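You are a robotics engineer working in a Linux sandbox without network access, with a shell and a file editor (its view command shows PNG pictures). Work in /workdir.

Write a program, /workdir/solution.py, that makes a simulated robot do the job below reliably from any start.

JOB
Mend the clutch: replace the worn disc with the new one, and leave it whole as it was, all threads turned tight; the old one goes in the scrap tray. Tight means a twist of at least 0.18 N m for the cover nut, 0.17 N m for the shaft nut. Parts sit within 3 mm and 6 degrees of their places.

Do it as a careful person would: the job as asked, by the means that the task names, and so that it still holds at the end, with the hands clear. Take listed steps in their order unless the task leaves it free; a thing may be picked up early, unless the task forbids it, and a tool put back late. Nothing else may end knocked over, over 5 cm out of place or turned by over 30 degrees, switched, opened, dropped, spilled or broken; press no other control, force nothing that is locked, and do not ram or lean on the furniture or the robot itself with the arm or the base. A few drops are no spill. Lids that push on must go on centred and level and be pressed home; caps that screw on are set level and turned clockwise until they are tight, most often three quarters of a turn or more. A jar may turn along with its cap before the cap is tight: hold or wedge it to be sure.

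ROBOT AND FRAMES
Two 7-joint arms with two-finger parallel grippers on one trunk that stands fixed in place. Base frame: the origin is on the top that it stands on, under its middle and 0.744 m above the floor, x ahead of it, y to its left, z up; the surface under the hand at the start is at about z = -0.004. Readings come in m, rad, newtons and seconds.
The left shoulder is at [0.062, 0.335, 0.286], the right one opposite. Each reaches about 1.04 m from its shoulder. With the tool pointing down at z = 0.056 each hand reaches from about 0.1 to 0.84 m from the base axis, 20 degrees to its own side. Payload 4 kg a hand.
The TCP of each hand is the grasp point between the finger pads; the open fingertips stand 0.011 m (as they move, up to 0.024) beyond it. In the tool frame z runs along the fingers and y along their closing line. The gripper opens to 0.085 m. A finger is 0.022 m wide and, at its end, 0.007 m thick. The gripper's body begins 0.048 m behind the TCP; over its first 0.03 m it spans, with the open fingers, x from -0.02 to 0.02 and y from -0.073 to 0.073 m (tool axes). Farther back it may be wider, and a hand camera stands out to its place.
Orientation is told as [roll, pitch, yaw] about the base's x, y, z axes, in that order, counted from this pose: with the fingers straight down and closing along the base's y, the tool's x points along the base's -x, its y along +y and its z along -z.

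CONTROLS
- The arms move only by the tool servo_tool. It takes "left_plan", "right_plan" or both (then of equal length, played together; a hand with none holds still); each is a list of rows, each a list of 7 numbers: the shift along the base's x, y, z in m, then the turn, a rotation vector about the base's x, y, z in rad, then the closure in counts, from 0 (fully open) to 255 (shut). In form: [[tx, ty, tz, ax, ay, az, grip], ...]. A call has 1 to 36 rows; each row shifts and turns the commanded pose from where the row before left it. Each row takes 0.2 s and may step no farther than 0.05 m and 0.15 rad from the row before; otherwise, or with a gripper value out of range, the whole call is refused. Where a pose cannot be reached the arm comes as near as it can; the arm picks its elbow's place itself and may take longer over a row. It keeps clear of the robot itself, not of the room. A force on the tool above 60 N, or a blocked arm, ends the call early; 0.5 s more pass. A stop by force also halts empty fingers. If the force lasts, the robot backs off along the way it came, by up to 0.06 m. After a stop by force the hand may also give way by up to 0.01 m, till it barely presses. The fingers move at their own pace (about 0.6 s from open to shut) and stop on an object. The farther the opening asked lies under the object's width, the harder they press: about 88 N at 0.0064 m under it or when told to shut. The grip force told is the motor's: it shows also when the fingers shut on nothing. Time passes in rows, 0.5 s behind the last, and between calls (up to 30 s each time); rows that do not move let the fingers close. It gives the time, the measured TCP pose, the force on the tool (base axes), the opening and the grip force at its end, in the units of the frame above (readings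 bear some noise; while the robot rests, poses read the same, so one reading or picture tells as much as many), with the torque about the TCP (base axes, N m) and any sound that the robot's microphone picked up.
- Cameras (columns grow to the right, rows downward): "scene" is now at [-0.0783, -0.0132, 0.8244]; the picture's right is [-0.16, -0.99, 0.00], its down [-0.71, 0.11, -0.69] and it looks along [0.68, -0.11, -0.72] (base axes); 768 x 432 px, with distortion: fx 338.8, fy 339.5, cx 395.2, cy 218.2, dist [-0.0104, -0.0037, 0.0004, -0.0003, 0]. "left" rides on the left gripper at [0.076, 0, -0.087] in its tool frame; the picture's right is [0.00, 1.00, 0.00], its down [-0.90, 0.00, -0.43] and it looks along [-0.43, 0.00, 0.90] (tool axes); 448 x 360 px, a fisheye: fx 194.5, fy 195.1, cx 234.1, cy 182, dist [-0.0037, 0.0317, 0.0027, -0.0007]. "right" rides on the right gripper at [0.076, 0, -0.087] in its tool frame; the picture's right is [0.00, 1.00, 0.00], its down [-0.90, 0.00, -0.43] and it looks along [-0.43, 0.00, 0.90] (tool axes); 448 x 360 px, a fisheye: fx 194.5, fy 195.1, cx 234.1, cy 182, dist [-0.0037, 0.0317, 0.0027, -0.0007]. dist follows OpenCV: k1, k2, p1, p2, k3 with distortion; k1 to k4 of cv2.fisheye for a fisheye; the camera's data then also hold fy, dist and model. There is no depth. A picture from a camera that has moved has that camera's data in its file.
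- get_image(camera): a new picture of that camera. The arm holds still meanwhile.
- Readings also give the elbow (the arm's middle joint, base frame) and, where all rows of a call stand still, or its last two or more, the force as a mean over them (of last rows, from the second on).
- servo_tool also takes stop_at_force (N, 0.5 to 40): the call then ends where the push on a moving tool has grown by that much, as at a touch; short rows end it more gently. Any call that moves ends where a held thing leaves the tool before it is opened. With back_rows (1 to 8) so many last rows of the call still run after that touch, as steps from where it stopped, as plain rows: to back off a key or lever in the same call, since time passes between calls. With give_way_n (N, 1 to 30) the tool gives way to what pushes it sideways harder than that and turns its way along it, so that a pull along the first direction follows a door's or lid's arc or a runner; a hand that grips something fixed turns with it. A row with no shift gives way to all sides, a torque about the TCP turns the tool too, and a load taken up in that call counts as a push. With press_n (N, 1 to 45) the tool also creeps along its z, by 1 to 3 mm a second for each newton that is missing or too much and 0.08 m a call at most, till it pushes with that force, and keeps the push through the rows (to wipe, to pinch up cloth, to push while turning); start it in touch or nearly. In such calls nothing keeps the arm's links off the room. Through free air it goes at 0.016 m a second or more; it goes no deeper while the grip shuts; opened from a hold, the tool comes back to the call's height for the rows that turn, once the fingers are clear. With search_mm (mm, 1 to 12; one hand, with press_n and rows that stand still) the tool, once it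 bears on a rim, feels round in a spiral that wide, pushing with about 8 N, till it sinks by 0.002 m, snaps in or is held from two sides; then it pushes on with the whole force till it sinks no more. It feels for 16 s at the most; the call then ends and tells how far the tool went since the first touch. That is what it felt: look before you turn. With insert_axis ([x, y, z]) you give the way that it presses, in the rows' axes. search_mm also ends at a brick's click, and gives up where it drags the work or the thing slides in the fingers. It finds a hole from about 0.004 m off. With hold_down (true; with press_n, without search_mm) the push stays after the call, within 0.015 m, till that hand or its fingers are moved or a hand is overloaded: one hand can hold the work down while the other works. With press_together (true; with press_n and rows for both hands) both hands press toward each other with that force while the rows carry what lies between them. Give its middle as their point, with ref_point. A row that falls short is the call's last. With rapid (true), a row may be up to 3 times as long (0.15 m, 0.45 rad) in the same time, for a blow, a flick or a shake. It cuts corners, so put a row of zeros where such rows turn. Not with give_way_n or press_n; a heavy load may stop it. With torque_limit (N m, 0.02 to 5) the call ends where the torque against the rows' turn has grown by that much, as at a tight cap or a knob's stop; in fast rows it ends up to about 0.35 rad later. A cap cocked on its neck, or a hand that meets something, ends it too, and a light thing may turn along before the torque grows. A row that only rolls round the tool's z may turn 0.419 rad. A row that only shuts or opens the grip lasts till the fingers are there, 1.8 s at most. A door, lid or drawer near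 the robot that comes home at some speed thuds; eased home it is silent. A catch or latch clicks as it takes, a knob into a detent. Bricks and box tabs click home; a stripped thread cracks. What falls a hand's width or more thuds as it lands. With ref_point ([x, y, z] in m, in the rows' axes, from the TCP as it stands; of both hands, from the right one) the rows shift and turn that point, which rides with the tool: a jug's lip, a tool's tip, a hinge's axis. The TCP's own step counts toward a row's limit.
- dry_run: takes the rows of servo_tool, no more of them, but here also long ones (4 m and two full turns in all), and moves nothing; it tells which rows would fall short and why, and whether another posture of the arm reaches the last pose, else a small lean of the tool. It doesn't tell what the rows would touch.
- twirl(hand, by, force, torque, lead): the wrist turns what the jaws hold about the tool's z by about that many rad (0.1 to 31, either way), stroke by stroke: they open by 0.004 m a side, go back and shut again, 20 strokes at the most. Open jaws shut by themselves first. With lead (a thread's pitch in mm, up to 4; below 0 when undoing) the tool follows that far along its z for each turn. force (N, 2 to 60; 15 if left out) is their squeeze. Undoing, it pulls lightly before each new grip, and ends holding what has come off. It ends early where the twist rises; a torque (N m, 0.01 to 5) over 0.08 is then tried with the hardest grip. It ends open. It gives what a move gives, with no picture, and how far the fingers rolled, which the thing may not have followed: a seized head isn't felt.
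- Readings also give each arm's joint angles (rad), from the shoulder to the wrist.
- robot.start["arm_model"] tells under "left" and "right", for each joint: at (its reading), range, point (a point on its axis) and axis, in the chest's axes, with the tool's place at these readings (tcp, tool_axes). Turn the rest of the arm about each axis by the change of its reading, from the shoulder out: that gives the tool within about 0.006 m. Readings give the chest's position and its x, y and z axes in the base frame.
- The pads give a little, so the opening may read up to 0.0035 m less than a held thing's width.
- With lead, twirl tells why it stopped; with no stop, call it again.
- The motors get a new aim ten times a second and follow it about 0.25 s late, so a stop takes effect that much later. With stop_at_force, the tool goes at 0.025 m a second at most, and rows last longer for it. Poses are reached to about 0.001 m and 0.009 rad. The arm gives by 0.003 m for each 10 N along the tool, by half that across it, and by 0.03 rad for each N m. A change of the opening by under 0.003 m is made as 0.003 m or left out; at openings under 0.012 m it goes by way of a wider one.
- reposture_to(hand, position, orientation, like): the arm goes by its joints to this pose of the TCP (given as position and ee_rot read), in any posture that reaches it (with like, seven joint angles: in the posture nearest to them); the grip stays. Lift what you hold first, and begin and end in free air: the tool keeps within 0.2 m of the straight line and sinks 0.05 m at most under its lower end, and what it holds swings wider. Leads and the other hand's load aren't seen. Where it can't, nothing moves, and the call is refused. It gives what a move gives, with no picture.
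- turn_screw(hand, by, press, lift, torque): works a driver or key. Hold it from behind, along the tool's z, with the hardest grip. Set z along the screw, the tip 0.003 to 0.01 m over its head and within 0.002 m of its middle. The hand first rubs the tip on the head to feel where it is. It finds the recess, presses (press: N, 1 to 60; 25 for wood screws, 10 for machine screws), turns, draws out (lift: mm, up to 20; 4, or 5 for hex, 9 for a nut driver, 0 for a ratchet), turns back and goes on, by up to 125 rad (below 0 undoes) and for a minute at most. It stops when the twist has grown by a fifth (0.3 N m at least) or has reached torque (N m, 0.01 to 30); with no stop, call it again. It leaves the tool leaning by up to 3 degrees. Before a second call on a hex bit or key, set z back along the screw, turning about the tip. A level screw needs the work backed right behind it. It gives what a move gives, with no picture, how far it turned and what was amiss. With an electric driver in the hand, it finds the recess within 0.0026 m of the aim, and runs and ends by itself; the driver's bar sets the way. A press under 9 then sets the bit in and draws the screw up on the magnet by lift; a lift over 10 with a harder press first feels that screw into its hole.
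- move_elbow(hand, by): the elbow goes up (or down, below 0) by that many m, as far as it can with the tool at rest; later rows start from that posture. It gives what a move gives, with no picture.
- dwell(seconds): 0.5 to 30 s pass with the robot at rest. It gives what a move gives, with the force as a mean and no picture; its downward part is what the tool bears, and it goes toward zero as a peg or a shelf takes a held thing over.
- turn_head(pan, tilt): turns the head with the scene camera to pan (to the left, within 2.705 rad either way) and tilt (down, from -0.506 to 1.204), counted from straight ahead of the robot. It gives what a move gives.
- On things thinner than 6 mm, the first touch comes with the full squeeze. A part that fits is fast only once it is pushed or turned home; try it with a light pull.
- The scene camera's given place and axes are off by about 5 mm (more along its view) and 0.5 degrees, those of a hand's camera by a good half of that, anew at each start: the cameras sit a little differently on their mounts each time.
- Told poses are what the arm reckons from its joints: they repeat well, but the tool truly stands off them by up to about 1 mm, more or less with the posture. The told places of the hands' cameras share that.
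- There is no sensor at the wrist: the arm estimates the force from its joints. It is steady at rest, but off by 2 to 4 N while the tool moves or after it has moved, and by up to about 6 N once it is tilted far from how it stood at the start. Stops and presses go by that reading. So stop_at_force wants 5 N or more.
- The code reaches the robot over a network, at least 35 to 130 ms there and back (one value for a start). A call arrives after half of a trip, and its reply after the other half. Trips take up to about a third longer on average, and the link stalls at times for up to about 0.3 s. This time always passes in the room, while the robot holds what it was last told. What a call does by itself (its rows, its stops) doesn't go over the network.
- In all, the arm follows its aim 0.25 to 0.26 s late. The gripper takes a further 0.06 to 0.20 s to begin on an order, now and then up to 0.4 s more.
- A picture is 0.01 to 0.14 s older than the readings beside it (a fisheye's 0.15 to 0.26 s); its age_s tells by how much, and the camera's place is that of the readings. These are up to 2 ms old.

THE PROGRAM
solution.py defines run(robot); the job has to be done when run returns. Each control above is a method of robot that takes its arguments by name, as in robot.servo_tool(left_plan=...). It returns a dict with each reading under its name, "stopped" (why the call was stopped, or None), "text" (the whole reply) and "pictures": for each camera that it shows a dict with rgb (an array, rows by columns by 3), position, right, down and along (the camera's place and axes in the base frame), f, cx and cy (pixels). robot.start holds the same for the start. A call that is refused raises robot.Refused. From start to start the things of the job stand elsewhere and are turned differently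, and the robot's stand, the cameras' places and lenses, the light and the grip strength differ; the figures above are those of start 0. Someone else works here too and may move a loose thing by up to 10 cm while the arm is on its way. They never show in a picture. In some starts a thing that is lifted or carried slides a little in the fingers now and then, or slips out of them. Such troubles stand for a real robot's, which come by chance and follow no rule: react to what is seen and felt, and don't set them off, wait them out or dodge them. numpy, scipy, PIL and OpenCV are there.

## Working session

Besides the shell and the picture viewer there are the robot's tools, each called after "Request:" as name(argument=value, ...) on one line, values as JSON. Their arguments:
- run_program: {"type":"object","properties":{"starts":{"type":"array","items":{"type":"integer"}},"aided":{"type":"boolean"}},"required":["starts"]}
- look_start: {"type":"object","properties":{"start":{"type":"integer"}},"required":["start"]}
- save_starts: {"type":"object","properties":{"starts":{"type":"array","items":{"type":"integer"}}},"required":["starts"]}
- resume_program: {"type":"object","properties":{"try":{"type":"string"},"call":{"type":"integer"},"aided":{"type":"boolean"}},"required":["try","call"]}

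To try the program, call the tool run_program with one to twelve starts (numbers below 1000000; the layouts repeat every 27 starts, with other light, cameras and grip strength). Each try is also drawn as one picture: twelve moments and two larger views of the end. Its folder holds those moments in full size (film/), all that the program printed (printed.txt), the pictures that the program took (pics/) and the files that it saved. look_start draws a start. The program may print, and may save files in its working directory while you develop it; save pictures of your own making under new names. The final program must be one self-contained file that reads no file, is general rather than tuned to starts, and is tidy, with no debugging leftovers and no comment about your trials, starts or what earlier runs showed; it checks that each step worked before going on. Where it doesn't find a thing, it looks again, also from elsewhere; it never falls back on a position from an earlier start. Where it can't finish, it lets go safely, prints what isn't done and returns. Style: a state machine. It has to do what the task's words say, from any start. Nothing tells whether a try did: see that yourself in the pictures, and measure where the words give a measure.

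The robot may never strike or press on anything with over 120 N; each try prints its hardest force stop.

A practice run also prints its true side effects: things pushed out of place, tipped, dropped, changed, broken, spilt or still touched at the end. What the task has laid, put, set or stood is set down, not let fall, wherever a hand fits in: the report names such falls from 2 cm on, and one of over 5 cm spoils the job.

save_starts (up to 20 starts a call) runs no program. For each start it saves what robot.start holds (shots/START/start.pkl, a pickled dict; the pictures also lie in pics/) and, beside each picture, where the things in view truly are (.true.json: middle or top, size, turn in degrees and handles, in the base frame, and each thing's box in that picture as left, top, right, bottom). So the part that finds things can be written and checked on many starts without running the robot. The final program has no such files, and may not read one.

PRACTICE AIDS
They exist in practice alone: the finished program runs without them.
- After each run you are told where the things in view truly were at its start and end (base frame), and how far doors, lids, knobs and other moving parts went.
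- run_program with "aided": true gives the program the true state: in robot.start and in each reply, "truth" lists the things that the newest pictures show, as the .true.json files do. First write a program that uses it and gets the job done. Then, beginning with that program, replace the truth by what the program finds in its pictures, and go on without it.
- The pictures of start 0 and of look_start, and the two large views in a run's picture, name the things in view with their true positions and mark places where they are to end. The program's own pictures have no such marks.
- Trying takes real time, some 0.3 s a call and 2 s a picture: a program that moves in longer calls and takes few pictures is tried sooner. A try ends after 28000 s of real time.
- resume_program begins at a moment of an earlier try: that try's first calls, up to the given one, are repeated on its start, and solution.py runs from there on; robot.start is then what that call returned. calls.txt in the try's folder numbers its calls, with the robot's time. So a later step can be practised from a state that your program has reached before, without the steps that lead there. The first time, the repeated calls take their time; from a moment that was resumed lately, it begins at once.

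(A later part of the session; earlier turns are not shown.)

```bash
cd /workdir && sed -n '460,880p' src/f_job.py
```

```text
            height = max(self.over_clutch(arm.pose, self.part)[2], arm.pose[2])
        arm.line(arm.drawn_in(changed(arm.pose, min(0.03, height - arm.pose[2]))), step=0.02)
        arm.line(arm.drawn_in(changed(arm.pose, height - arm.pose[2])), step=0.02)

    def feel_height(self, expected):
        """The height of what is under the finger tips, by touch."""
        arm = self.worker
        tips = finger_tip(arm.reading("opening"))
        if not arm.creep(expected + tips - 0.013):
            raise Trouble("nothing is felt where it should be")
        height = arm.tcp[2] - tips
        arm.line(changed(arm.pose, 0.004))
        return height

    def roll_range(self, pose):
        """How far the hand can roll both ways at a nut."""
        pose = changed(pose, 0.01)
        return [self.room.as_far_as_free(self.worker, pose, rolled(pose, end))[5] for end in (-ROLL, ROLL)]

    def comes_free(self):
        """Whether the gripped nut follows a light pull. If it only stirs, the pull goes a little farther."""
        arm, start = self.worker, self.worker.tcp[2]
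        pull = max(start + 0.003 - arm.aim[2], 0.0025)
        arm.nudge(pull)
        if 0.00025 < arm.tcp[2] - start < 0.002:
            arm.nudge(0.002)
            pull += 0.002
        if arm.tcp[2] - start > 0.0016:
            return True
        arm.nudge(-pull)
        return False

    def unscrew(self, nut, pose):
        """Turns the gripped nut until it comes free, and ends holding it."""
        arm = self.worker
        low, high = self.roll_range(pose)
        for _ in range(int(1.5 * THREAD / (high - low)) + 1):
            arm.grip(nut.width, HARD)
            turn = high - arm.pose[5]
            rise = nut.pitch * turn / (2 * np.pi)
            arm.roll(turn, rise)
            pose[2] += rise
            nut.place[2] += rise
            before = arm.tcp[2]
            if self.comes_free():
                nut.place[2] += arm.tcp[2] - before
                return
            arm.open(nut.width + 0.009)
            arm.roll(low - high)
            arm.line(rolled(pose, low))
        raise Trouble("it does not come off")

    def stroke(self, nut, start, turn, squeeze):
        """Turns a nut clockwise once, the fingers slipping on it when it is tight. Returns the twist."""
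        arm = self.worker
        if arm.opening < nut.width:
            arm.open(nut.width + 0.009)
        if abs(start[5] - arm.pose[5]) > 0.1:
            arm.roll(start[5] - arm.pose[5])
        arm.line(start)
        arm.grip(nut.width, squeeze)
        arm.roll(-turn, -nut.pitch * turn / (2 * np.pi))
        loaded = arm.reading("torque")[2]
        arm.open(nut.width + 0.009)
        return loaded - arm.reading("torque")[2]

    def sink_into_place(self, part, pose):
        """Lowers the held part to its seat, or a nut to its thread, feeling for the way where it catches."""
        arm = self.worker
        for attempt in range(6):
            arm.creep(pose[2] - 0.006)
            left = arm.pose[2] - pose[2]
            if left < part.slack:
                return
            if part.ears and left < 0.02 and attempt % 2 == 0:
                self.wiggle()
            else:
                arm.feel_for_hole()
        raise Trouble("it does not go into place")

    def wiggle(self):
        """Turns the cover to and fro under a light push, until its ears drop over the studs."""
        arm = self.worker
        start, middle = arm.tcp[2], arm.pose[5]
        arm.nudge(-0.003)
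        for turn in (0.012, -0.012, 0.025, -0.025, 0.04, -0.04, 0.055, -0.055, 0.0):
            arm.roll(middle + turn - arm.pose[5], step=0.008)
            if start - arm.tcp[2] > 0.0015:
                return

    def find_thread(self, nut, pose):
        """Turns a nut that rests on its stud, without letting go, until the thread holds it."""
        arm = self.worker
        low, high = self.roll_range(pose)
        for attempt in range(5):
            arm.nudge(0.001)
            arm.roll(high - arm.pose[5])
            arm.creep(pose[2])
            if attempt % 2:
                arm.feel_for_hole()
            arm.nudge(-0.0015)
            arm.roll(low - arm.pose[5], -nut.pitch * (high - low) / (2 * np.pi))
            if not self.comes_free():
                return
        raise Trouble("the thread does not take")

    # ---- Steps with a part in the fingers.

    def centre_on(self, part, pose):
        """Grips across and then along: this centres a loose part, and tells where a fixed one is."""
        arm, pose = self.arm, pose.copy()
        opening = arm.opening
        for roll in (-np.pi / 2, 0.0):
            arm.open(opening)
            arm.line(changed(pose, roll=roll))
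            arm.grip(part.width, FIRM)
            closing = arm.axes[:2, 1]
            pose[:2] += closing * ((arm.tcp - pose[:3])[:2] @ closing)
        part.place[:2] = pose[:2]
        return pose

    def take_hold(self, part, arm, tilt):
        """Notes how the gripped part sits in the fingers."""
        self.grasp, arm.load, part.state = (arm, tilt), part.width, "held"
        self.offset = arm.axes.T @ (part.place - arm.tcp)
        self.marked = self.seen_in_hand(self.look(arm))
        if tilt:
            self.offset = self.marked * [1, 0, 1]

    def seen_in_hand(self, view):
        arm = self.arm
        return arm.axes.T @ (view.fit_circles(arm.tcp + arm.axes @ self.offset, self.part.circles, 0.008) - arm.tcp)

    def set_down(self, pose, slack):
        """Lowers the held part until it stands, lets go and draws back.

        An early touch means that something lies there, or, if it comes as early elsewhere,
        that the part has slid down in the fingers.
        """
        part, arm = self.part, self.arm
        arm.line(changed(pose, 0.028), step=0.012)
        if not arm.creep(pose[2] - 0.012, force=6):
            raise Trouble("nothing is felt under it")
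        early = arm.pose[2] - pose[2]
        if early > slack and not any(abs(early - before) < 0.002 for before in self.early):
            self.early.append(early)
            raise Trouble("it touches down too early")
        part.place = part.last_seen = self.on_bench(arm.tcp + arm.axes @ self.offset)
        arm.open(part.width + 0.014)
        part.state = "loose"
        self.withdraw()

    # ---- Looking.

    def look(self, arm):
        view = arm.look()
        view.name_colours(self.green[arm.side])
        return view

    def tour(self, arm, stops):
        """Pictures from above the clutter at stops, which are mirrored for the right arm."""
        views = []
        for x, y in stops:
            self.fly(arm, arm.drawn_in(arm.facing([x, y * np.sign(arm.shoulder[1]), 0.38], 0.55)))
            views.append(arm.look())
        self.fly(arm, self.rest_pose(arm))
        return views

    def inspect(self, part, view):
        """Sees from close by where exactly a loose part is, and how it lies."""
        grid = level_grid(part.place, part.radius + 0.04, part.radius + 0.04, 0.002)
        too_far = 2.0 * (apart(grid, part.place) > 0.018)
        part.tipped = False
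        place, score = match_rings([view], part.rings, grid, too_far)
        if part.troubled and part in self.cover_nuts and shows_sleeve(view, place, part) != part.on_its_head:
            part.note_turned_over()
            place, score = match_rings([view], part.rings, grid, too_far)
        place = view.fit_circles(place, part.circles, 0.005)
        if part.troubled and part.small and not (score > 0.62 and lies_flat(view, place, part)):
            if part.on_its_head:
                part.note_turned_over()
            part.tipped = True
            place, score = match_rings([view], part.rings, grid, too_far)
        if score < (0.9 if part.tipped else 0.62):
            raise Missing("it is not where it was")
        part.place = place

    def likeness(self, part, views, grid):
        """How much the part seems to lie at each place of a grid where nothing else is known to be."""
        scores = []
        known = (part is not self.new_disc) | (self.room.free_radius(grid) < 0.02)     # where it was not at the survey
        for lying in part.attitudes:
            bench = np.max([ring_scores([view], [("bench", 1.0, *lying.face)], grid) for view in views], axis=0)
            was_there = (ring_scores(self.views, lying.rings, grid) > 0.6) & known
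            scores.append(ring_scores(views, lying.rings, grid) - np.maximum(bench - 0.6, 0)
                          - 0.5 * was_there - 0.1 * lying.tipped)
        taken = (self.room_around(part, grid) < 0.004) | (self.tray.gap(grid) < 0.008) & (part.colour == "red")
        hemmed_in = self.room.gap(grid + 0.03 * UP) < 0.005
        return np.max(scores, axis=0) - 2.0 * taken - 0.25 * hemmed_in

    def look_for(self, likeness, around):
        """The place of a thing near around, looked for from ever more sides."""
        views, grid = [], level_grid(around, 0.6, 0.6, 0.003)
        for x, y in SEARCH:
            point = np.clip(around + (x, y, 0), [0.25, -0.8, -1], [0.9, 0.8, 1])
            arm = self.arm
            if not arm.load:
                if apart(point, arm.shoulder) > apart(point, self.other(arm).shoulder) + 0.15:
                    arm = self.use(self.other(arm))
                arm.open(FULL_OPEN)
            self.travel(arm, arm.viewpoint(point))
            views.append(self.look(arm))
            scores = likeness(views, grid) - 0.25 * apart(grid, around)
            scores -= sum(0.15 * (apart(grid, place) < 0.018) for place in self.mistaken)
            if len(views) > 1 and scores.max() > 1.12 - 0.07 * len(views):
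                return grid.reshape(-1, 3)[scores.argmax()]
        raise Trouble("it is nowhere to be seen")

    # ---- Planning.

    def on_bench(self, point):
        return np.array([point[0], point[1], self.axis[2]])

    def columns(self, but=None, clutch=True):
        """The tall things that are not in the map."""
        z, columns = self.axis[2], []
        if clutch:
            shapes = [(self.axis, 0.03, NUT_TOP), (self.axis, 0.066, COVER_NUT_TOP)]
            shapes += [(nut.home, 0.02, COVER_NUT_TOP) for nut in self.cover_nuts]
            columns += [(*place[:2], radius, z + top * self.size) for place, radius, top in shapes]
        for part in self.parts:
            place = part.place if part.state == "loose" else part.spot
            if part is not but and part.height > 0.03 and place is not None:
                columns.append((*place[:2], part.width / 2, z + part.height))
        return columns

    def best_pose(self, part, grasp, places, as_now=False):
        """For each place, the roomiest pose in which grasp holds the part there, and its cost.

        With as_now, the hand keeps its heading if it can.
        """
        arm, tilt = grasp
        places = np.asarray(places)
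        poses = part.grasp(places[..., None, :], arm.azimuth(places)[..., None] + SWINGS * (tilt != 0), tilt)
        poses[..., 5] = np.clip(SWINGS, -1.3, 2.2) * (tilt == 0)
        trials = [poses] + [arm.drawn_in(changed(poses, rise)) for rise in (HOVER, 0.12, 0.18)]
        trials += [changed(poses, roll=-np.pi / 2)] * (tilt == 0)
        on_bench = bool(np.all(places[..., 2] < self.axis[2] + 0.02))
        room = self.room.clearance(arm, np.stack(trials), self.columns(but=part, clutch=on_bench)).min(0)
        if on_bench and (part.ears or not part.flared):
            outermost = max(part.ears - 0.008, part.radius + 0.011) * unit(poses[..., 3] + poses[..., 5] + np.pi / 2)
            free = np.minimum(*(self.room_around(part, places[..., None, :] + way * outermost) for way in (-1, 1)))
            room = np.minimum(room, 2 * free - 0.03 if part.ears else free + 0.008)
        cost = np.maximum(GOOD_CLEARANCE - room, 0) ** 2 / GOOD_CLEARANCE
        cost = cost + 0.002 * (abs(SWINGS) + abs(tilt - part.tilt)) + 0.05 * WINDING * (tilt == TIPPING)
        for pose in self.blocked:
            cost = cost + 0.012 * ((apart(poses, pose) < 0.02) & (abs(poses - pose)[..., 3:] @ [1, 3, 1] < 0.6))
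        if as_now:
            cost = cost + 0.05 * abs(poses - arm.pose)[..., 3:].sum(-1)
        best = cost.argmin(-1)[..., None]
        return np.take_along_axis(poses, best[..., None], -2)[..., 0, :], np.take_along_axis(cost, best, -1)[..., 0]

    def room_around(self, part, points):
        """How far it is from points on the bench, or in the tray, to anything but the part."""
        gaps = [self.room.free_radius(points), abs(self.tray.gap(points))]
        gaps += [box_gap(points, self.axis, self.stud_angle, half_sides) for half_sides in FOOTPRINT * self.size]
        gaps += [apart(points, other.place) - other.radius
                 for other in self.parts if other is not part and other.state in ("loose", "scrapped")]
        return np.min(gaps, axis=0)

    def gap_to_parts(self, part, spots):
        """The gap between the part at spots and the other parts, or the room that is kept for them."""
        gaps = [apart(spots, self.axis) - 0.1 * self.size]
        for other in self.parts:
            place = other.place if other.state == "loose" else other.spot
            if other is not part and place is not None:
                gaps.append(apart(spots, place) - other.extent)
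        return np.min(gaps, axis=0) - part.extent

    def free_spots(self, part):
        """Places on the bare bench with room for the part and for fingers around it."""
        spots = level_grid([0.56, 0.0, self.axis[2]], 0.44, 0.8, 0.02).reshape(-1, 3)
        margin = 0.012 if part.flared else 0.026
        return spots[(self.room.free_radius(spots) > max(part.radius + 0.012, 0.045))
                     & (self.tray.gap(spots) > part.extent + margin) & (self.gap_to_parts(part, spots) > margin)]

    def spot_costs(self, part, grasp, spots):
        arm, tilt = grasp
        costs = np.full(len(spots), np.inf)
        near = apart(spots, arm.shoulder) < REACH[1] - 0.012 + WRIST_TO_TCP * abs(np.sin(tilt))
        costs[near] = self.best_pose(part, grasp, spots[near])[1] if near.any() else []
        for pose in self.blocked:
            costs += 0.1 * (apart(spots, pose) < part.extent + 0.05)
        cramped = np.maximum(0.065 - self.room.free_radius(spots), 0)
        crowded = np.maximum(0.06 - self.gap_to_parts(part, spots), 0) * (not part.flared)
        hidden = np.maximum(0.06 - self.room.gap(np.linspace(spots, self.axis, 12) + 0.16 * UP).min(0), 0)
        return costs + 0.012 * apart(spots, self.axis) + 0.5 * cramped + 0.03 * crowded + 0.2 * hidden

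    def parking_spot(self, part, grasp):
        spots = self.free_spots(part)
        shared = apart(spots, self.other(grasp[0]).shoulder) < 0.95      # kept free for handing over
        costs = self.spot_costs(part, grasp, spots) + 0.01 * shared * (grasp[0] is self.worker)
        if grasp != (self.worker, part.tilt):
            costs += np.minimum(self.spot_costs(part, (self.worker, part.tilt), spots), 2 * RELAY)
        if min(costs, default=np.inf) > TOO_COSTLY:
            raise Trouble("there is no room to put it down")
        return spots[costs.argmin()]

    def grasp_for(self, part):
        """The best grasp to pick a part up with, given what is to be done with it."""
        costs, wanted = self.grasp_costs(part, part.place), self.agenda[0][1]
        if part.tipped or part.on_its_head or wanted == "loose":
            costs += [0.02 * (tilt != 0 and part.tipped) + 0.01 * (arm is not self.worker) for arm, tilt in self.grasps]
            cost, grasp = costs.min(), self.grasps[costs.argmin()]
        else:
            cost, grasp, _ = self.route(part, costs, wanted)
        if cost > TOO_COSTLY:
            raise Missing("it is out of reach")
        return grasp

    def grasp_costs(self, part, place):
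        return np.array([self.best_pose(part, grasp, place)[1] for grasp in self.grasps])

    def only(self, grasp):
        return np.array([0.0 if other == grasp else np.inf for other in self.grasps])

    def route(self, part, starts, wanted):
        """How to get a part fitted or scrapped, given the cost of having it in each grasp.

        Returns the cost, the grasp, and the spot where it is to be put down for another grasp, if it is.
        """
        ends = self.grasp_costs(part, self.tray.middle) if wanted == "scrapped" else self.only((self.worker, part.tilt))
        onward, spots = ends, self.free_spots(part)
        toll = RELAY * (1 if part.tilt else 3)
        if (starts + ends).min() > toll and len(spots):
            there = np.array([self.spot_costs(part, grasp, spots) for grasp in self.grasps])
            for _ in range(2):
                by_spot = there + (there + onward[:, None]).min(0) + toll
                onward = np.minimum(ends, by_spot.min(1))
        best = (starts + onward).argmin()
        spot = None if onward[best] == ends[best] else spots[by_spot[best].argmin()]
        return starts[best] + onward[best], self.grasps[best], spot

    # ---- Travelling.

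    def other(self, arm):
        return self.arms[1 - self.arms.index(arm)]

    def use(self, arm):
        """Makes way for an arm."""
        if self.arm is not arm:
            self.rest(self.other(arm))
        self.arm = arm
        return arm

    @staticmethod
    def rest_pose(arm):
        return arm.aloft(0.53, 1.15 * np.sign(arm.shoulder[1]), 0.3)

    def rest(self, arm):
        if apart(arm.pose, self.rest_pose(arm)) > 0.02:
            self.travel(arm, self.rest_pose(arm))

    @staticmethod
    def fly(arm, goal):
        """Moves above all clutter."""
        for leg in arm.legs(goal, max(arm.pose[2], goal[2])):
            arm.follow(leg)
            arm.raise_elbow()

    def travel(self, arm, goal):
        """Goes to a pose. An arm that winds itself up on the way is unwound; an empty one also on arriving."""
        arm.raise_elbow()
        for last_try in (False, False, True):
            if arm.twisted:
                self.unwind(arm)
            legs = self.best_way(arm, goal)
            while legs and (last_try or not arm.twisted):
                arm.follow(legs.pop(0))
                arm.raise_elbow()
            if not legs and (arm.load or not arm.twisted):
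                return

    def unwind(self, arm):
        """Brings an arm into its usual posture above all clutter, which is easiest with the upper arm upright."""
        if arm.pose[2] < LOOKOUT - 0.01:
            self.fly(arm, arm.drawn_in(changed(arm.pose, SAFE_HEIGHT - arm.pose[2])))
        for pose in (arm.aloft(FOREARM + 0.05, arm.to_polar(arm.pose)[1]), self.rest_pose(arm)):
            try:
                return arm.unfold(pose)
            except self.robot.Refused as refusal:
                print(f"unwinding the {arm.side} arm: {refusal}")

    def best_way(self, arm, goal):
        """The best of some ways to a pose, in runs of poses."""
        lowest = max(arm.pose[2], goal[2])
        ways = [arm.legs(goal, height, shortcut)
                for height in np.arange(lowest, max(lowest, SAFE_HEIGHT) + 0.001, 0.025)
                for shortcut in ((0.0, 0.5, 1.0, 1.5) if arm.load else (0.0,))]
        costs = [self.way_cost(arm, np.vstack([*legs, goal])) for legs in ways]
        if min(costs) == np.inf:
            raise Trouble("there is no way for the arm")
        return ways[np.argmin(costs)]

    def way_cost(self, arm, poses):
        """A good way is low and keeps clear of things.

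        With a load it also leads over bare bench and keeps the upper arm off upright, where the arm winds up.
        """
        cost, load = 0.004 * poses[:, 2].max(), None
        if arm.load:
            load = (self.part.extent, self.part.grasp(np.zeros(3), 0.0, self.grasp[1])[2])
            over_things = self.room.free_radius(poses[1:, :3]) < 0.02
            cost = 4 * cost + apart(poses[1:], poses[:-1]) @ (0.001 + 0.03 * over_things)
            cost += 0.02 * max(0.12 - arm.joints(poses)[1].min(), 0)
        room = self.room.clearance(arm, poses, self.columns(but=self.part), load)
        return cost + (np.maximum(GOOD_CLEARANCE - room, 0) ** 2).sum() if room.min() > -0.5 else np.inf


def run(robot):
    Job(robot).run()
```

```bash
cd /workdir && cat /tmp/s.py; ls runs/054_start331 runs/054_start331/pics | head -30; python3 /tmp/s.py 054_start331 34 42 4
```

```text
import sys
exec(open('/workdir/pv.py').read())
run=sys.argv[1]; a,b=int(sys.argv[2]),int(sys.argv[3])
fs=files(run)[a:b]
ims=[]
for f in fs:
    im=cv2.imread(f); im=cv2.resize(im,(320,257)); v=view(f)
    cv2.putText(im,f.split('/')[-1][:-4]+' '+str(np.round(v.tcp,2)),(3,12),0,.4,(0,255,255),1); ims.append(im)
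sheet(ims,int(sys.argv[4]) if len(sys.argv)>4 else 5)
runs/054_start331:
calls.txt
film
film.png
log.txt
pics
printed.txt
rec.pkl
solution.py
states.pkl

runs/054_start331/pics:
000_left.json
000_left.png
000_right.json
000_right.png
000_scene.json
000_scene.png
010_scene.json
010_scene.png
012_scene.json
012_scene.png
019_left.json
019_left.png
024_left.json
024_left.png
028_left.json
028_left.png
031_left.json
031_left.png
```

```bash
cd /workdir && ls runs/054_start331/pics/*.png | sed 's/.*\///' | awk '{printf "%d:%s ", NR-1, $1}'; python3 /tmp/s.py 054_start331 35 43 4
```

```text
0:000_left.png 1:000_right.png 2:000_scene.png 3:010_scene.png 4:012_scene.png 5:019_left.png 6:024_left.png 7:028_left.png 8:031_left.png 9:037_left.png 10:050_right.png 11:055_right.png 12:058_right.png 13:062_right.png 14:068_right.png 15:080_left.png 16:085_left.png 17:091_left.png 18:098_left.png 19:107_left.png 20:189_left.png 21:210_left.png 22:229_left.png 23:334_left.png 24:466_left.png 25:485_left.png 26:507_left.png 27:529_left.png 28:538_left.png 29:547_left.png 30:554_left.png 31:560_left.png 32:573_left.png 33:586_left.png 34:592_left.png 35:603_left.png 36:620_left.png 37:640_left.png 38:644_left.png 39:652_right.png 40:659_right.png 41:690_right.png 42:696_right.png 43:722_left.png 44:735_left.png 45:739_left.png 46:747_right.png 47:753_right.png 48:769_right.png 49:775_right.png 50:792_right.png 51:798_right.png 52:813_right.png 53:819_right.png 54:834_right.png 55:841_right.png 56:856_right.png 57:862_right.png 58:878_right.png 59:884_right.png 
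```

View /workdir/v/a.png

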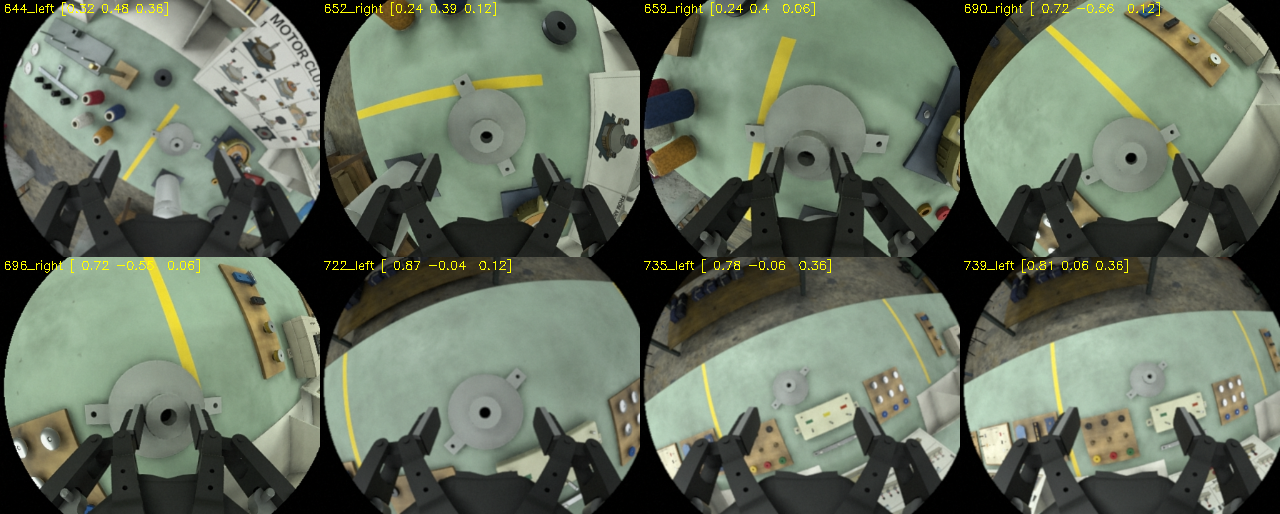

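```bash
cd /workdir && python3 - <<'E'
import cv2, numpy as np
d='runs/054_start331/pics/'
ims=[cv2.imread(d+f) for f in ('620_left.png','640_left.png','485_left.png','659_right.png','696_right.png','722_left.png')]
cv2.imwrite('v/a.png',np.vstack([np.hstack(ims[:3]),np.hstack(ims[3:])]))
E
cat src/e_parts.py; sed -n '1,300p' src/d_arm.py
```

```text
# ---------------------------------------------------------------------------------- the parts

@dataclass(eq=False)
class Part:
    """A round part. Heights count from its foot, and a place is the middle of its foot."""

    name: str
    colour: str
    seat: float                 # height of its foot above the bench when it is fitted
    height: float
    width: float                # of its top, where the fingers take it
    bore: float                 # radius
    floor: float                # the fingers stay above this height
    skirt: float = 0.0          # radius of its lower part, if that is not as wide as its top
    ears: float = 0.0           # how far ears stand out from its axis
    slack: float = 0.006        # it is in place when it has sunk to within this of its seat
    tilt: float = 0.0           # of the tool, to take it off or to fit it
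    pitch: float = 0.0
    state: str = "fitted"       # or askew (on the clutch, but not right), started, held, loose, lost, found, scrapped
    troubled: bool = False      # whether a step with it has failed, so that it may lie any way
    tipped: bool = False        # whether it lies on its side
    home: np.ndarray = None
    place: np.ndarray = None
    last_seen: np.ndarray = None
    spot: np.ndarray = None     # room on the bench that is kept for it

    def scaled(self, size):
        lengths = ("seat", "height", "width", "bore", "floor", "skirt", "ears", "slack")
        return replace(self, **{name: size * getattr(self, name) for name in lengths})

    @property
    def radius(self):
        return max(self.width / 2, self.skirt)

    @property
    def extent(self):
        return max(self.radius, self.ears)

    @property
    def small(self):
        return bool(self.radius < 0.02)

    @property
    def flared(self):
        return bool(self.skirt > self.width / 2)

    @property
    def on_its_head(self):
        return self.flared and self.pitch > 0

    def note_turned_over(self):
        self.width, self.skirt = 2 * self.skirt, self.width / 2

    @property
    def circles(self):
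        """The round edges that show from above, as (radius, height)."""
        return [(self.width / 2, self.height), (self.bore, self.height)] + [(self.skirt, SKIRT)] * self.flared

    @property
    def face(self):
        """A ring that it covers, seen from any side: inner radius, outer radius and height."""
        if self.tipped:
            return 0.0, 0.3 * self.height, self.radius
        inner, height = (self.skirt / 2, SKIRT) if self.flared else (self.bore - 0.001, 0.7 * self.height)
        return inner, 0.9 * self.radius, height

    @property
    def rings(self):
        """The pattern that it makes on the bench, on the bench's tape or in the tray."""
        face, around = self.face, (self.radius + 0.007, self.radius + 0.016, self.face[2])
        sleeve_shows = self.colour == "black" and (self.tipped or self.on_its_head)
        rings = [("black or brass" if sleeve_shows else self.colour, 0.5, *face)]
        for ground in {"bench", "red"} - {self.colour}:
            rings += [(ground, -1.0, *face), (ground, 0.7, *around)]
        if self.colour != "amber":
            rings += [("yellow", -0.5, *face), ("yellow", 0.6, *around)]
        elif not self.tipped:
            rings.append(("yellow", -0.6, 0.0, 0.5 * self.bore, self.height))
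        return rings

    @property
    def attitudes(self):
        """The part as it may lie: on a face or, if it is small, on its side."""
        return [replace(self, tipped=False)] + [replace(self, tipped=True)] * self.small

    def grasp(self, places, headings, tilt):
        """The poses in which the fingers hold it at places."""
        poses = np.zeros(np.shape(headings) + (6,))
        poses[..., 3], poses[..., 4] = headings, tilt
        beyond = np.sign(tilt) * max(0.003, 0.0064 * abs(tilt))
        floor = self.radius - 0.01 if self.tipped else self.floor
        tips = places + UP * (floor + FINGER_WIDTH / 2 * abs(np.sin(tilt))) + beyond * unit(headings)
        poses[..., :3] = tips - finger_tip(self.width) * finger_line(poses)
        return poses


SKIRT = 0.006                   # thickness of the discs' flanges and of the cover's edge
COVER_NUT = Part("cover nut", "black", 0.0545, 0.021, 0.026, 0.003, 0.0115, skirt=0.0074, slack=0.0085, pitch=0.001)
NEW_DISC = Part("new disc", "amber", 0.036, 0.022, 0.032, 0.008, 0.008, skirt=0.047, tilt=LEAN, state="loose")
STACK = [Part("shaft nut", "red", 0.128, 0.016, 0.032, 0.0043, 0.004, slack=0.0108, pitch=0.00125),
         Part("pulley", "black", 0.110, 0.018, 0.058, 0.008, 0.004, tilt=0.3),
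         Part("spacer", "amber", 0.098, 0.012, 0.028, 0.008, 0.002, tilt=0.3),
         COVER_NUT, COVER_NUT,
         Part("cover", "grey", 0.048, 0.050, 0.0436, 0.008, 0.040, skirt=0.062, ears=0.091, slack=0.003),
         Part("spring", "blue", 0.058, 0.018, 0.026, 0.0102, 0.002, tilt=LEAN),
         replace(NEW_DISC, name="worn disc", colour="grey", state="fitted")]


# ---------------------------------------------------------------------------------- the arms
# A pose is [x, y, z, heading, tilt, roll] of the TCP: the fingers lean by tilt toward heading,
# and with no roll the hand's camera is on that side. More roll is counter-clockwise from above.

DOWN = np.diag([-1.0, 1.0, -1.0])
HAND_BALLS = np.array([(0, 0, -0.31, 0.048), (0, 0, -0.26, 0.042), (0, 0, -0.21, 0.04),
                       (0, 0, -0.16, 0.042), (0, 0, -0.11, 0.04), (0.076, 0, -0.087, 0.026),
                       (0, 0.045, -0.06, 0.028), (0, -0.045, -0.06, 0.028),
                       (0, 0.025, 0.0, 0.022), (0, -0.025, 0.0, 0.022)])


def tool_axes(poses):
    angles = np.stack([np.pi + poses[..., 5], -poses[..., 4], poses[..., 3]], -1)
    turns = Rotation.from_euler("zyz", angles.reshape(-1, 3)).as_matrix()
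    return (turns @ DOWN).reshape(poses.shape[:-1] + (3, 3))


def finger_line(poses):
    return unit(poses[..., 3]) * np.sin(poses[..., 4:5]) - UP * np.cos(poses[..., 4:5])


def changed(pose, rise=0.0, roll=0.0):
    return pose + np.array([0, 0, rise, 0, 0, roll])


def rolled(pose, roll):
    return changed(pose, roll=roll - pose[5])


class Slipped(Trouble):
    """What the hand held has left it."""


class Missing(Trouble):
    """A part is not where it was thought to be."""


class Arm:
    """One arm: its geometry, and its moves with checks on how they went."""

    def __init__(self, robot, side):
        self.robot, self.side, self.shoulder = robot, side, SHOULDERS[side]
        self.reply = robot.start
        self.aim, self.aim_axes = self.tcp, self.axes       # what the robot was last told
        self.pose = self.facing(self.tcp)
        self.opening = FULL_OPEN
        self.load = None                                    # width of what the fingers hold
        self.camera_error = np.zeros(6)                     # shift and turn, in the tool's axes

    def reading(self, name):
        return np.array(self.reply[f"{self.side}_{name}"], float)

    @property
    def tcp(self):
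        return self.reading("position")

    @property
    def axes(self):
        return Rotation.from_euler("xyz", self.reading("ee_rot")).as_matrix() @ DOWN

    def azimuth(self, points):
        line = np.asarray(points)[..., :3] - self.shoulder
        return np.arctan2(line[..., 1], line[..., 0])

    def facing(self, tcp, tilt=0.0):
        return np.array([*tcp, self.azimuth(tcp), tilt, 0.0])

    def aloft(self, distance, azimuth, tilt=0.0, height=SAFE_HEIGHT):
        """A pose above all clutter, counted from the shoulder."""
        return self.drawn_in(self.facing(self.shoulder * [1, 1, 0] + distance * unit(azimuth) + height * UP, tilt))

    def viewpoint(self, place):
        """A pose from which the hand's camera sees a place."""
        distance = max(apart(place, self.shoulder) - 0.08, 0.3)
        return self.aloft(distance, self.azimuth(place), np.clip(distance - 0.15, 0.0, 0.6), LOOKOUT)

    # Geometry, with the elbow up.

    def balls(self, poses):
        """Balls that enclose arm and hand (centres, radii), and whether each pose can be reached."""
        axes = tool_axes(poses)
        wrist = poses[..., :3] - WRIST_TO_TCP * axes[..., 2]
        span = np.linalg.norm(wrist - self.shoulder, axis=-1, keepdims=True)
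        along = (wrist - self.shoulder) / span
        across = UP - along * along[..., 2:]
        across /= np.linalg.norm(across, axis=-1, keepdims=True)
        foot = (UPPER_ARM ** 2 - FOREARM ** 2 + span ** 2) / (2 * span)
        elbow = self.shoulder + foot * along + np.sqrt(np.maximum(UPPER_ARM ** 2 - foot ** 2, 0)) * across
        straight = ((wrist - elbow) * axes[..., 2]).sum(-1) > FOREARM * np.cos(WRIST_BEND)
        ahead = abs(self.azimuth(wrist)) < 1.9
        reached = (span[..., 0] > REACH[0]) & (span[..., 0] < REACH[1] + 1e-4) & straight & ahead
        links = [self.shoulder + t * (elbow - self.shoulder) for t in (0.55, 0.7, 0.85, 1.0)]
        links += [elbow + t * (wrist - elbow) for t in np.arange(1, 8) / 8]
        hand = poses[..., None, :3] + HAND_BALLS[:, :3] @ np.swapaxes(axes, -1, -2)
        radii = np.concatenate([[0.048] * 4, np.linspace(0.047, 0.04, 7), HAND_BALLS[:, 3]])
        return np.concatenate([np.stack(links, -2), hand], -2), radii, reached

    def joints(self, poses):
        """The joint angles of the usual posture, for a hand that faces away from the shoulder."""
        x, y, z = np.moveaxis(poses[..., :3] - WRIST_TO_TCP * finger_line(poses) - self.shoulder, -1, 0)
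        span = np.clip(np.sqrt(x * x + y * y + z * z), *REACH)
        elbow = np.arccos((span ** 2 - UPPER_ARM ** 2 - FOREARM ** 2) / (2 * UPPER_ARM * FOREARM))
        lift = np.arctan2(np.hypot(x, y), z) - np.arctan2(FOREARM * np.sin(elbow), UPPER_ARM + FOREARM * np.cos(elbow))
        swing = np.arctan2(y, x) * (1 if self.side == "right" else -1)
        return [swing, lift, 0, elbow, 0, np.pi - poses[..., 4] - lift - elbow, 0]

    def to_polar(self, pose):
        """The pose with x and y replaced by the wrist's distance and azimuth from the shoulder."""
        wrist = pose[..., :3] - WRIST_TO_TCP * finger_line(pose)
        return np.concatenate([np.stack([apart(wrist, self.shoulder), self.azimuth(wrist)], -1), pose[..., 2:]], -1)

    def from_polar(self, polar):
        """The reverse of to_polar, with the hand drawn in where it would be out of reach."""
        hand = WRIST_TO_TCP * finger_line(polar)
        rise = polar[..., 2] - hand[..., 2] - self.shoulder[2]
        outward, down = (hand * unit(polar[..., 1])).sum(-1), -hand[..., 2]
        bend = np.arccos(np.maximum(np.cos(WRIST_BEND - 0.02) * WRIST_TO_TCP / np.hypot(outward, down), -1))
        slope = np.minimum(bend + np.arctan2(outward, down), np.pi) - np.pi / 2     # the forearm's steepest
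        bent = FOREARM * np.cos(slope) + np.sqrt(np.maximum(UPPER_ARM ** 2 - (rise - FOREARM * np.sin(slope)) ** 2, 0))
        stretched = np.sqrt(np.maximum(REACH[1] ** 2 - rise ** 2, 0))
        radius = np.min([polar[..., 0], stretched, np.where(rise > REACH[1] * np.sin(slope), bent, np.inf)], axis=0)
        tcp = self.shoulder + radius[..., None] * unit(polar[..., 1]) + hand
        return np.concatenate([tcp[..., :2], polar[..., 2:]], -1)

    def drawn_in(self, pose):
        return self.from_polar(self.to_polar(pose))

    def legs(self, goal, height, shortcut=0.0):
        """The way to goal by rising to height, swinging across and sinking, in runs of poses.

        A shortcut of one makes the swing straight. Great turns come in short runs, as the elbow strays in them.
        """
        start, end = self.to_polar(self.pose), self.to_polar(goal)
        corners = [start, changed(start, height - start[2]), changed(end, height - end[2]), end]
        legs = []
        for a, b in zip(corners, corners[1:]):
            for count in range(2, 200):
                leg = self.from_polar(np.linspace(a, b, count + 1))
                if a is corners[1]:
                    leg += shortcut * (np.linspace(leg[0], leg[-1], count + 1) - leg)
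                shift, turn = self.steps(leg[:, :3], tool_axes(leg))
                if (np.linalg.norm(shift, axis=1).max() < 0.04 and np.linalg.norm(turn, axis=1).max() < 0.13
                        and abs(a - b)[3:].max() < 0.2 * count):
                    break
            if abs(a - b).max() > 1e-4:
                turn = abs((a - b) @ [0, -1, 0, 1, 0, 1])
                legs += np.array_split(leg[1:], 4 if abs(a - b)[4] > 0.9 else int(turn / 1.3) + 1)
        return legs

    @staticmethod
    def steps(places, axes):
        turns = axes[1:] @ np.swapaxes(axes[:-1], 1, 2)
        return np.diff(places, axis=0), Rotation.from_matrix(turns).as_rotvec()

    # Moves.

    def send(self, shifts, turns, way=None, **options):
        """Plays rows, which lead through the poses of way. Returns whether they were cut short."""
        closure = float(np.clip(255 * (1 - self.opening / FULL_OPEN), 0, 255))
        for first in range(0, len(shifts), 36):
            rows = np.hstack([shifts, turns])[first:first + 36]
            plan = [[*map(float, row), closure] for row in rows]
            self.reply = self.robot.servo_tool(**{f"{self.side}_plan": plan}, **options)
            self.aim = self.aim + rows[:, :3].sum(0)
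            for row in rows:
                self.aim_axes = Rotation.from_rotvec(row[3:]).as_matrix() @ self.aim_axes
            leaning = "leant on" in self.reply["text"] and rows[:, 2].sum() < 0
            short = bool(self.reply["stopped"]) or leaning or not self.arrives()
            if self.load and not self.holds(self.load):
                self.load = None
                self.take_stock(way)
                raise Slipped("it slipped out of the fingers")
            if short and "stop_at_force" in options:
                self.aim[2] = self.pose[2] = self.tcp[2]
            elif short or "press_n" in options:
                self.take_stock(way)
            if short:
                return True
        return False

    def arrives(self):
        """Whether the tool gets to its aim. A stretched arm is given time to stop swinging."""
        if np.linalg.norm(self.aim - self.tcp) > 0.008:
            self.reply = self.robot.dwell(seconds=1.5)
        return np.linalg.norm(self.aim - self.tcp) <= 0.008 and abs(self.aim_axes - self.axes).max() < 0.25

    def take_stock(self, way=None):
        """After a stop the robot's aim is where the tool has got to, on its way."""
        self.aim, self.aim_axes = self.tcp, self.axes
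        if way is not None:
            misfit = np.linalg.norm(way[:, :3] - self.tcp, axis=1) + abs(tool_axes(way) - self.axes).max((1, 2))
            self.pose = way[misfit.argmin()]
        turn = tool_axes(self.pose).T @ self.axes
        self.pose = changed(np.append(self.tcp, self.pose[3:]), roll=np.arctan2(-turn[1, 0], turn[0, 0]))

    def follow(self, poses):
        """Goes through poses in free air. The robot's aim drifts, so our note of it is drawn toward the tool."""
        steps = self.steps(np.vstack([self.aim, poses[:, :3]]), np.vstack([[self.aim_axes], tool_axes(poses)]))
        rows = (np.linalg.norm(steps, axis=-1).T / LONGEST_ROW).max(1).astype(int) + 1
        if self.send(*np.repeat(steps / rows[:, None], rows, axis=1), np.vstack([self.pose, poses])):
            raise Trouble(f"the {self.side} arm could not go on")
        self.pose = poses[-1].copy()
        shift, turn = self.steps(np.array([self.aim, self.tcp]), np.array([self.aim_axes, self.axes]))
        self.aim = self.aim + shift[0] * [0.25, 0.25, 0.5]
        self.aim_axes = Rotation.from_rotvec(0.25 * turn[0]).as_matrix() @ self.aim_axes

    def line(self, pose, step=0.035):
        count = max(np.linalg.norm(pose[:3] - self.pose[:3]) / step, abs(pose - self.pose)[3:].sum() / 0.12)
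        self.follow(np.linspace(self.pose, pose, int(count) + 2)[1:])

    def lift(self):
        """Lifts what the fingers hold off the bench. A far stretched arm bears little, so it draws it nearer too."""
        beyond = max(apart(self.pose, self.shoulder) - LIFTING_REACH, 0.0) * unit(self.azimuth(self.pose))
        self.line(changed(self.pose, 0.02) - np.append(beyond, np.zeros(3)), step=0.012)

    def nudge(self, rise):
        """Pulls or pushes lightly, as the arm gives."""
        self.pose = changed(self.pose, rise)
        self.send([rise * UP], np.zeros((1, 3)))

    def creep(self, height, force=7.0):
        """Goes gently straight up or down to height. Returns whether it met something."""
        rise = height - self.pose[2]
        count = min(int(abs(rise) / 0.005) + 1, 36)
        self.pose = changed(self.pose, rise)
        return self.send(np.tile(UP * rise / count, (count, 1)), np.zeros((count, 3)), stop_at_force=force)

    def feel_for_hole(self):
        self.wait(rows=2, press_n=8, search_mm=4, insert_axis=[0, 0, -1])

    def roll(self, angle, rise=0.0, step=0.2):
        """Rolls an upright hand about its own axis, slowly enough for the wrist to do it alone."""
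        count = int(abs(angle) / step) + 1
        axis = np.tile(-self.aim_axes[:, 2] / count, (count, 1))
        self.pose = changed(self.pose, rise, angle)
        if self.send(axis * rise, axis * angle):
            raise Trouble(f"the {self.side} hand could not turn")

    def wait(self, rows=1, **options):
        return self.send(np.zeros((rows, 3)), np.zeros((rows, 3)), **options)

    def open(self, opening):
        self.load, self.opening = None, min(opening, FULL_OPEN)
        self.wait()

    def grip(self, width, squeeze):
        """Shuts on a thing of that width. The more squeeze, the harder."""
        self.opening = width - squeeze
        for _ in range(2):
            self.wait()
            if self.holds(width):
                return
        raise Missing("the fingers did not find it")

    def close_on(self, least):
        """Shuts on a thing that is at least so wide, and returns its width."""
        self.opening = least - LIGHT
        self.wait(rows=4)
        if self.reading("finger_force") < 5:
            raise Missing("the fingers did not find it")
        return float(self.reading("opening"))

    def holds(self, width):
        return self.reading("finger_force") > 5 and -0.0042 < self.reading("opening") - width < 0.004

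    def raise_elbow(self):
        """Puts the elbow back on top if it has drifted aside; not with the wrist straight, which could flip over."""
        for allowed in (0.045, 0.08):
            drift = np.linalg.norm(self.balls(self.pose)[0][3] - self.reading("elbow"))
            if drift > allowed and not -0.3 < self.reading("joint angles")[5] < 0.1:
                self.reply = self.robot.move_elbow(hand=self.side, by=0.2)

    @property
    def twisted(self):
        """Whether the upper arm or the forearm has turned round, which leaves the joints little play."""
        _, _, upper_arm, _, forearm, bend, _ = self.reading("joint angles")
        return abs(upper_arm) > 1.3 or abs(forearm) > (2.1 if bend > -0.3 else 1.2)

    def rise(self):
        """Straight up above all clutter, from wherever the arm starts."""
        rise = max(SAFE_HEIGHT - self.tcp[2], 0.0)
        count = int(rise / 0.04) + 2
        self.send(np.tile(UP * rise / count, (count, 1)), np.zeros((count, 3)))

    def unfold(self, pose):
        """Goes through free air into the elbow-up posture at pose."""
        self.reply = self.robot.reposture_to(
            hand=self.side, position=pose[:3].tolist(), like=[float(q) for q in self.joints(pose)],
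            orientation=Rotation.from_matrix(tool_axes(pose) @ DOWN).as_euler("xyz").tolist())
        self.take_stock(pose[None])

    def look(self):
        """A picture from the hand's camera, placed with what is known of the camera's error."""
        self.wait()
        view = View(self.robot.get_image(camera=self.side)["pictures"][self.side])
        view.mount(self.axes, self.camera_error)
        view.hide_fingers(self.tcp, self.reading("opening"))
        return view
```

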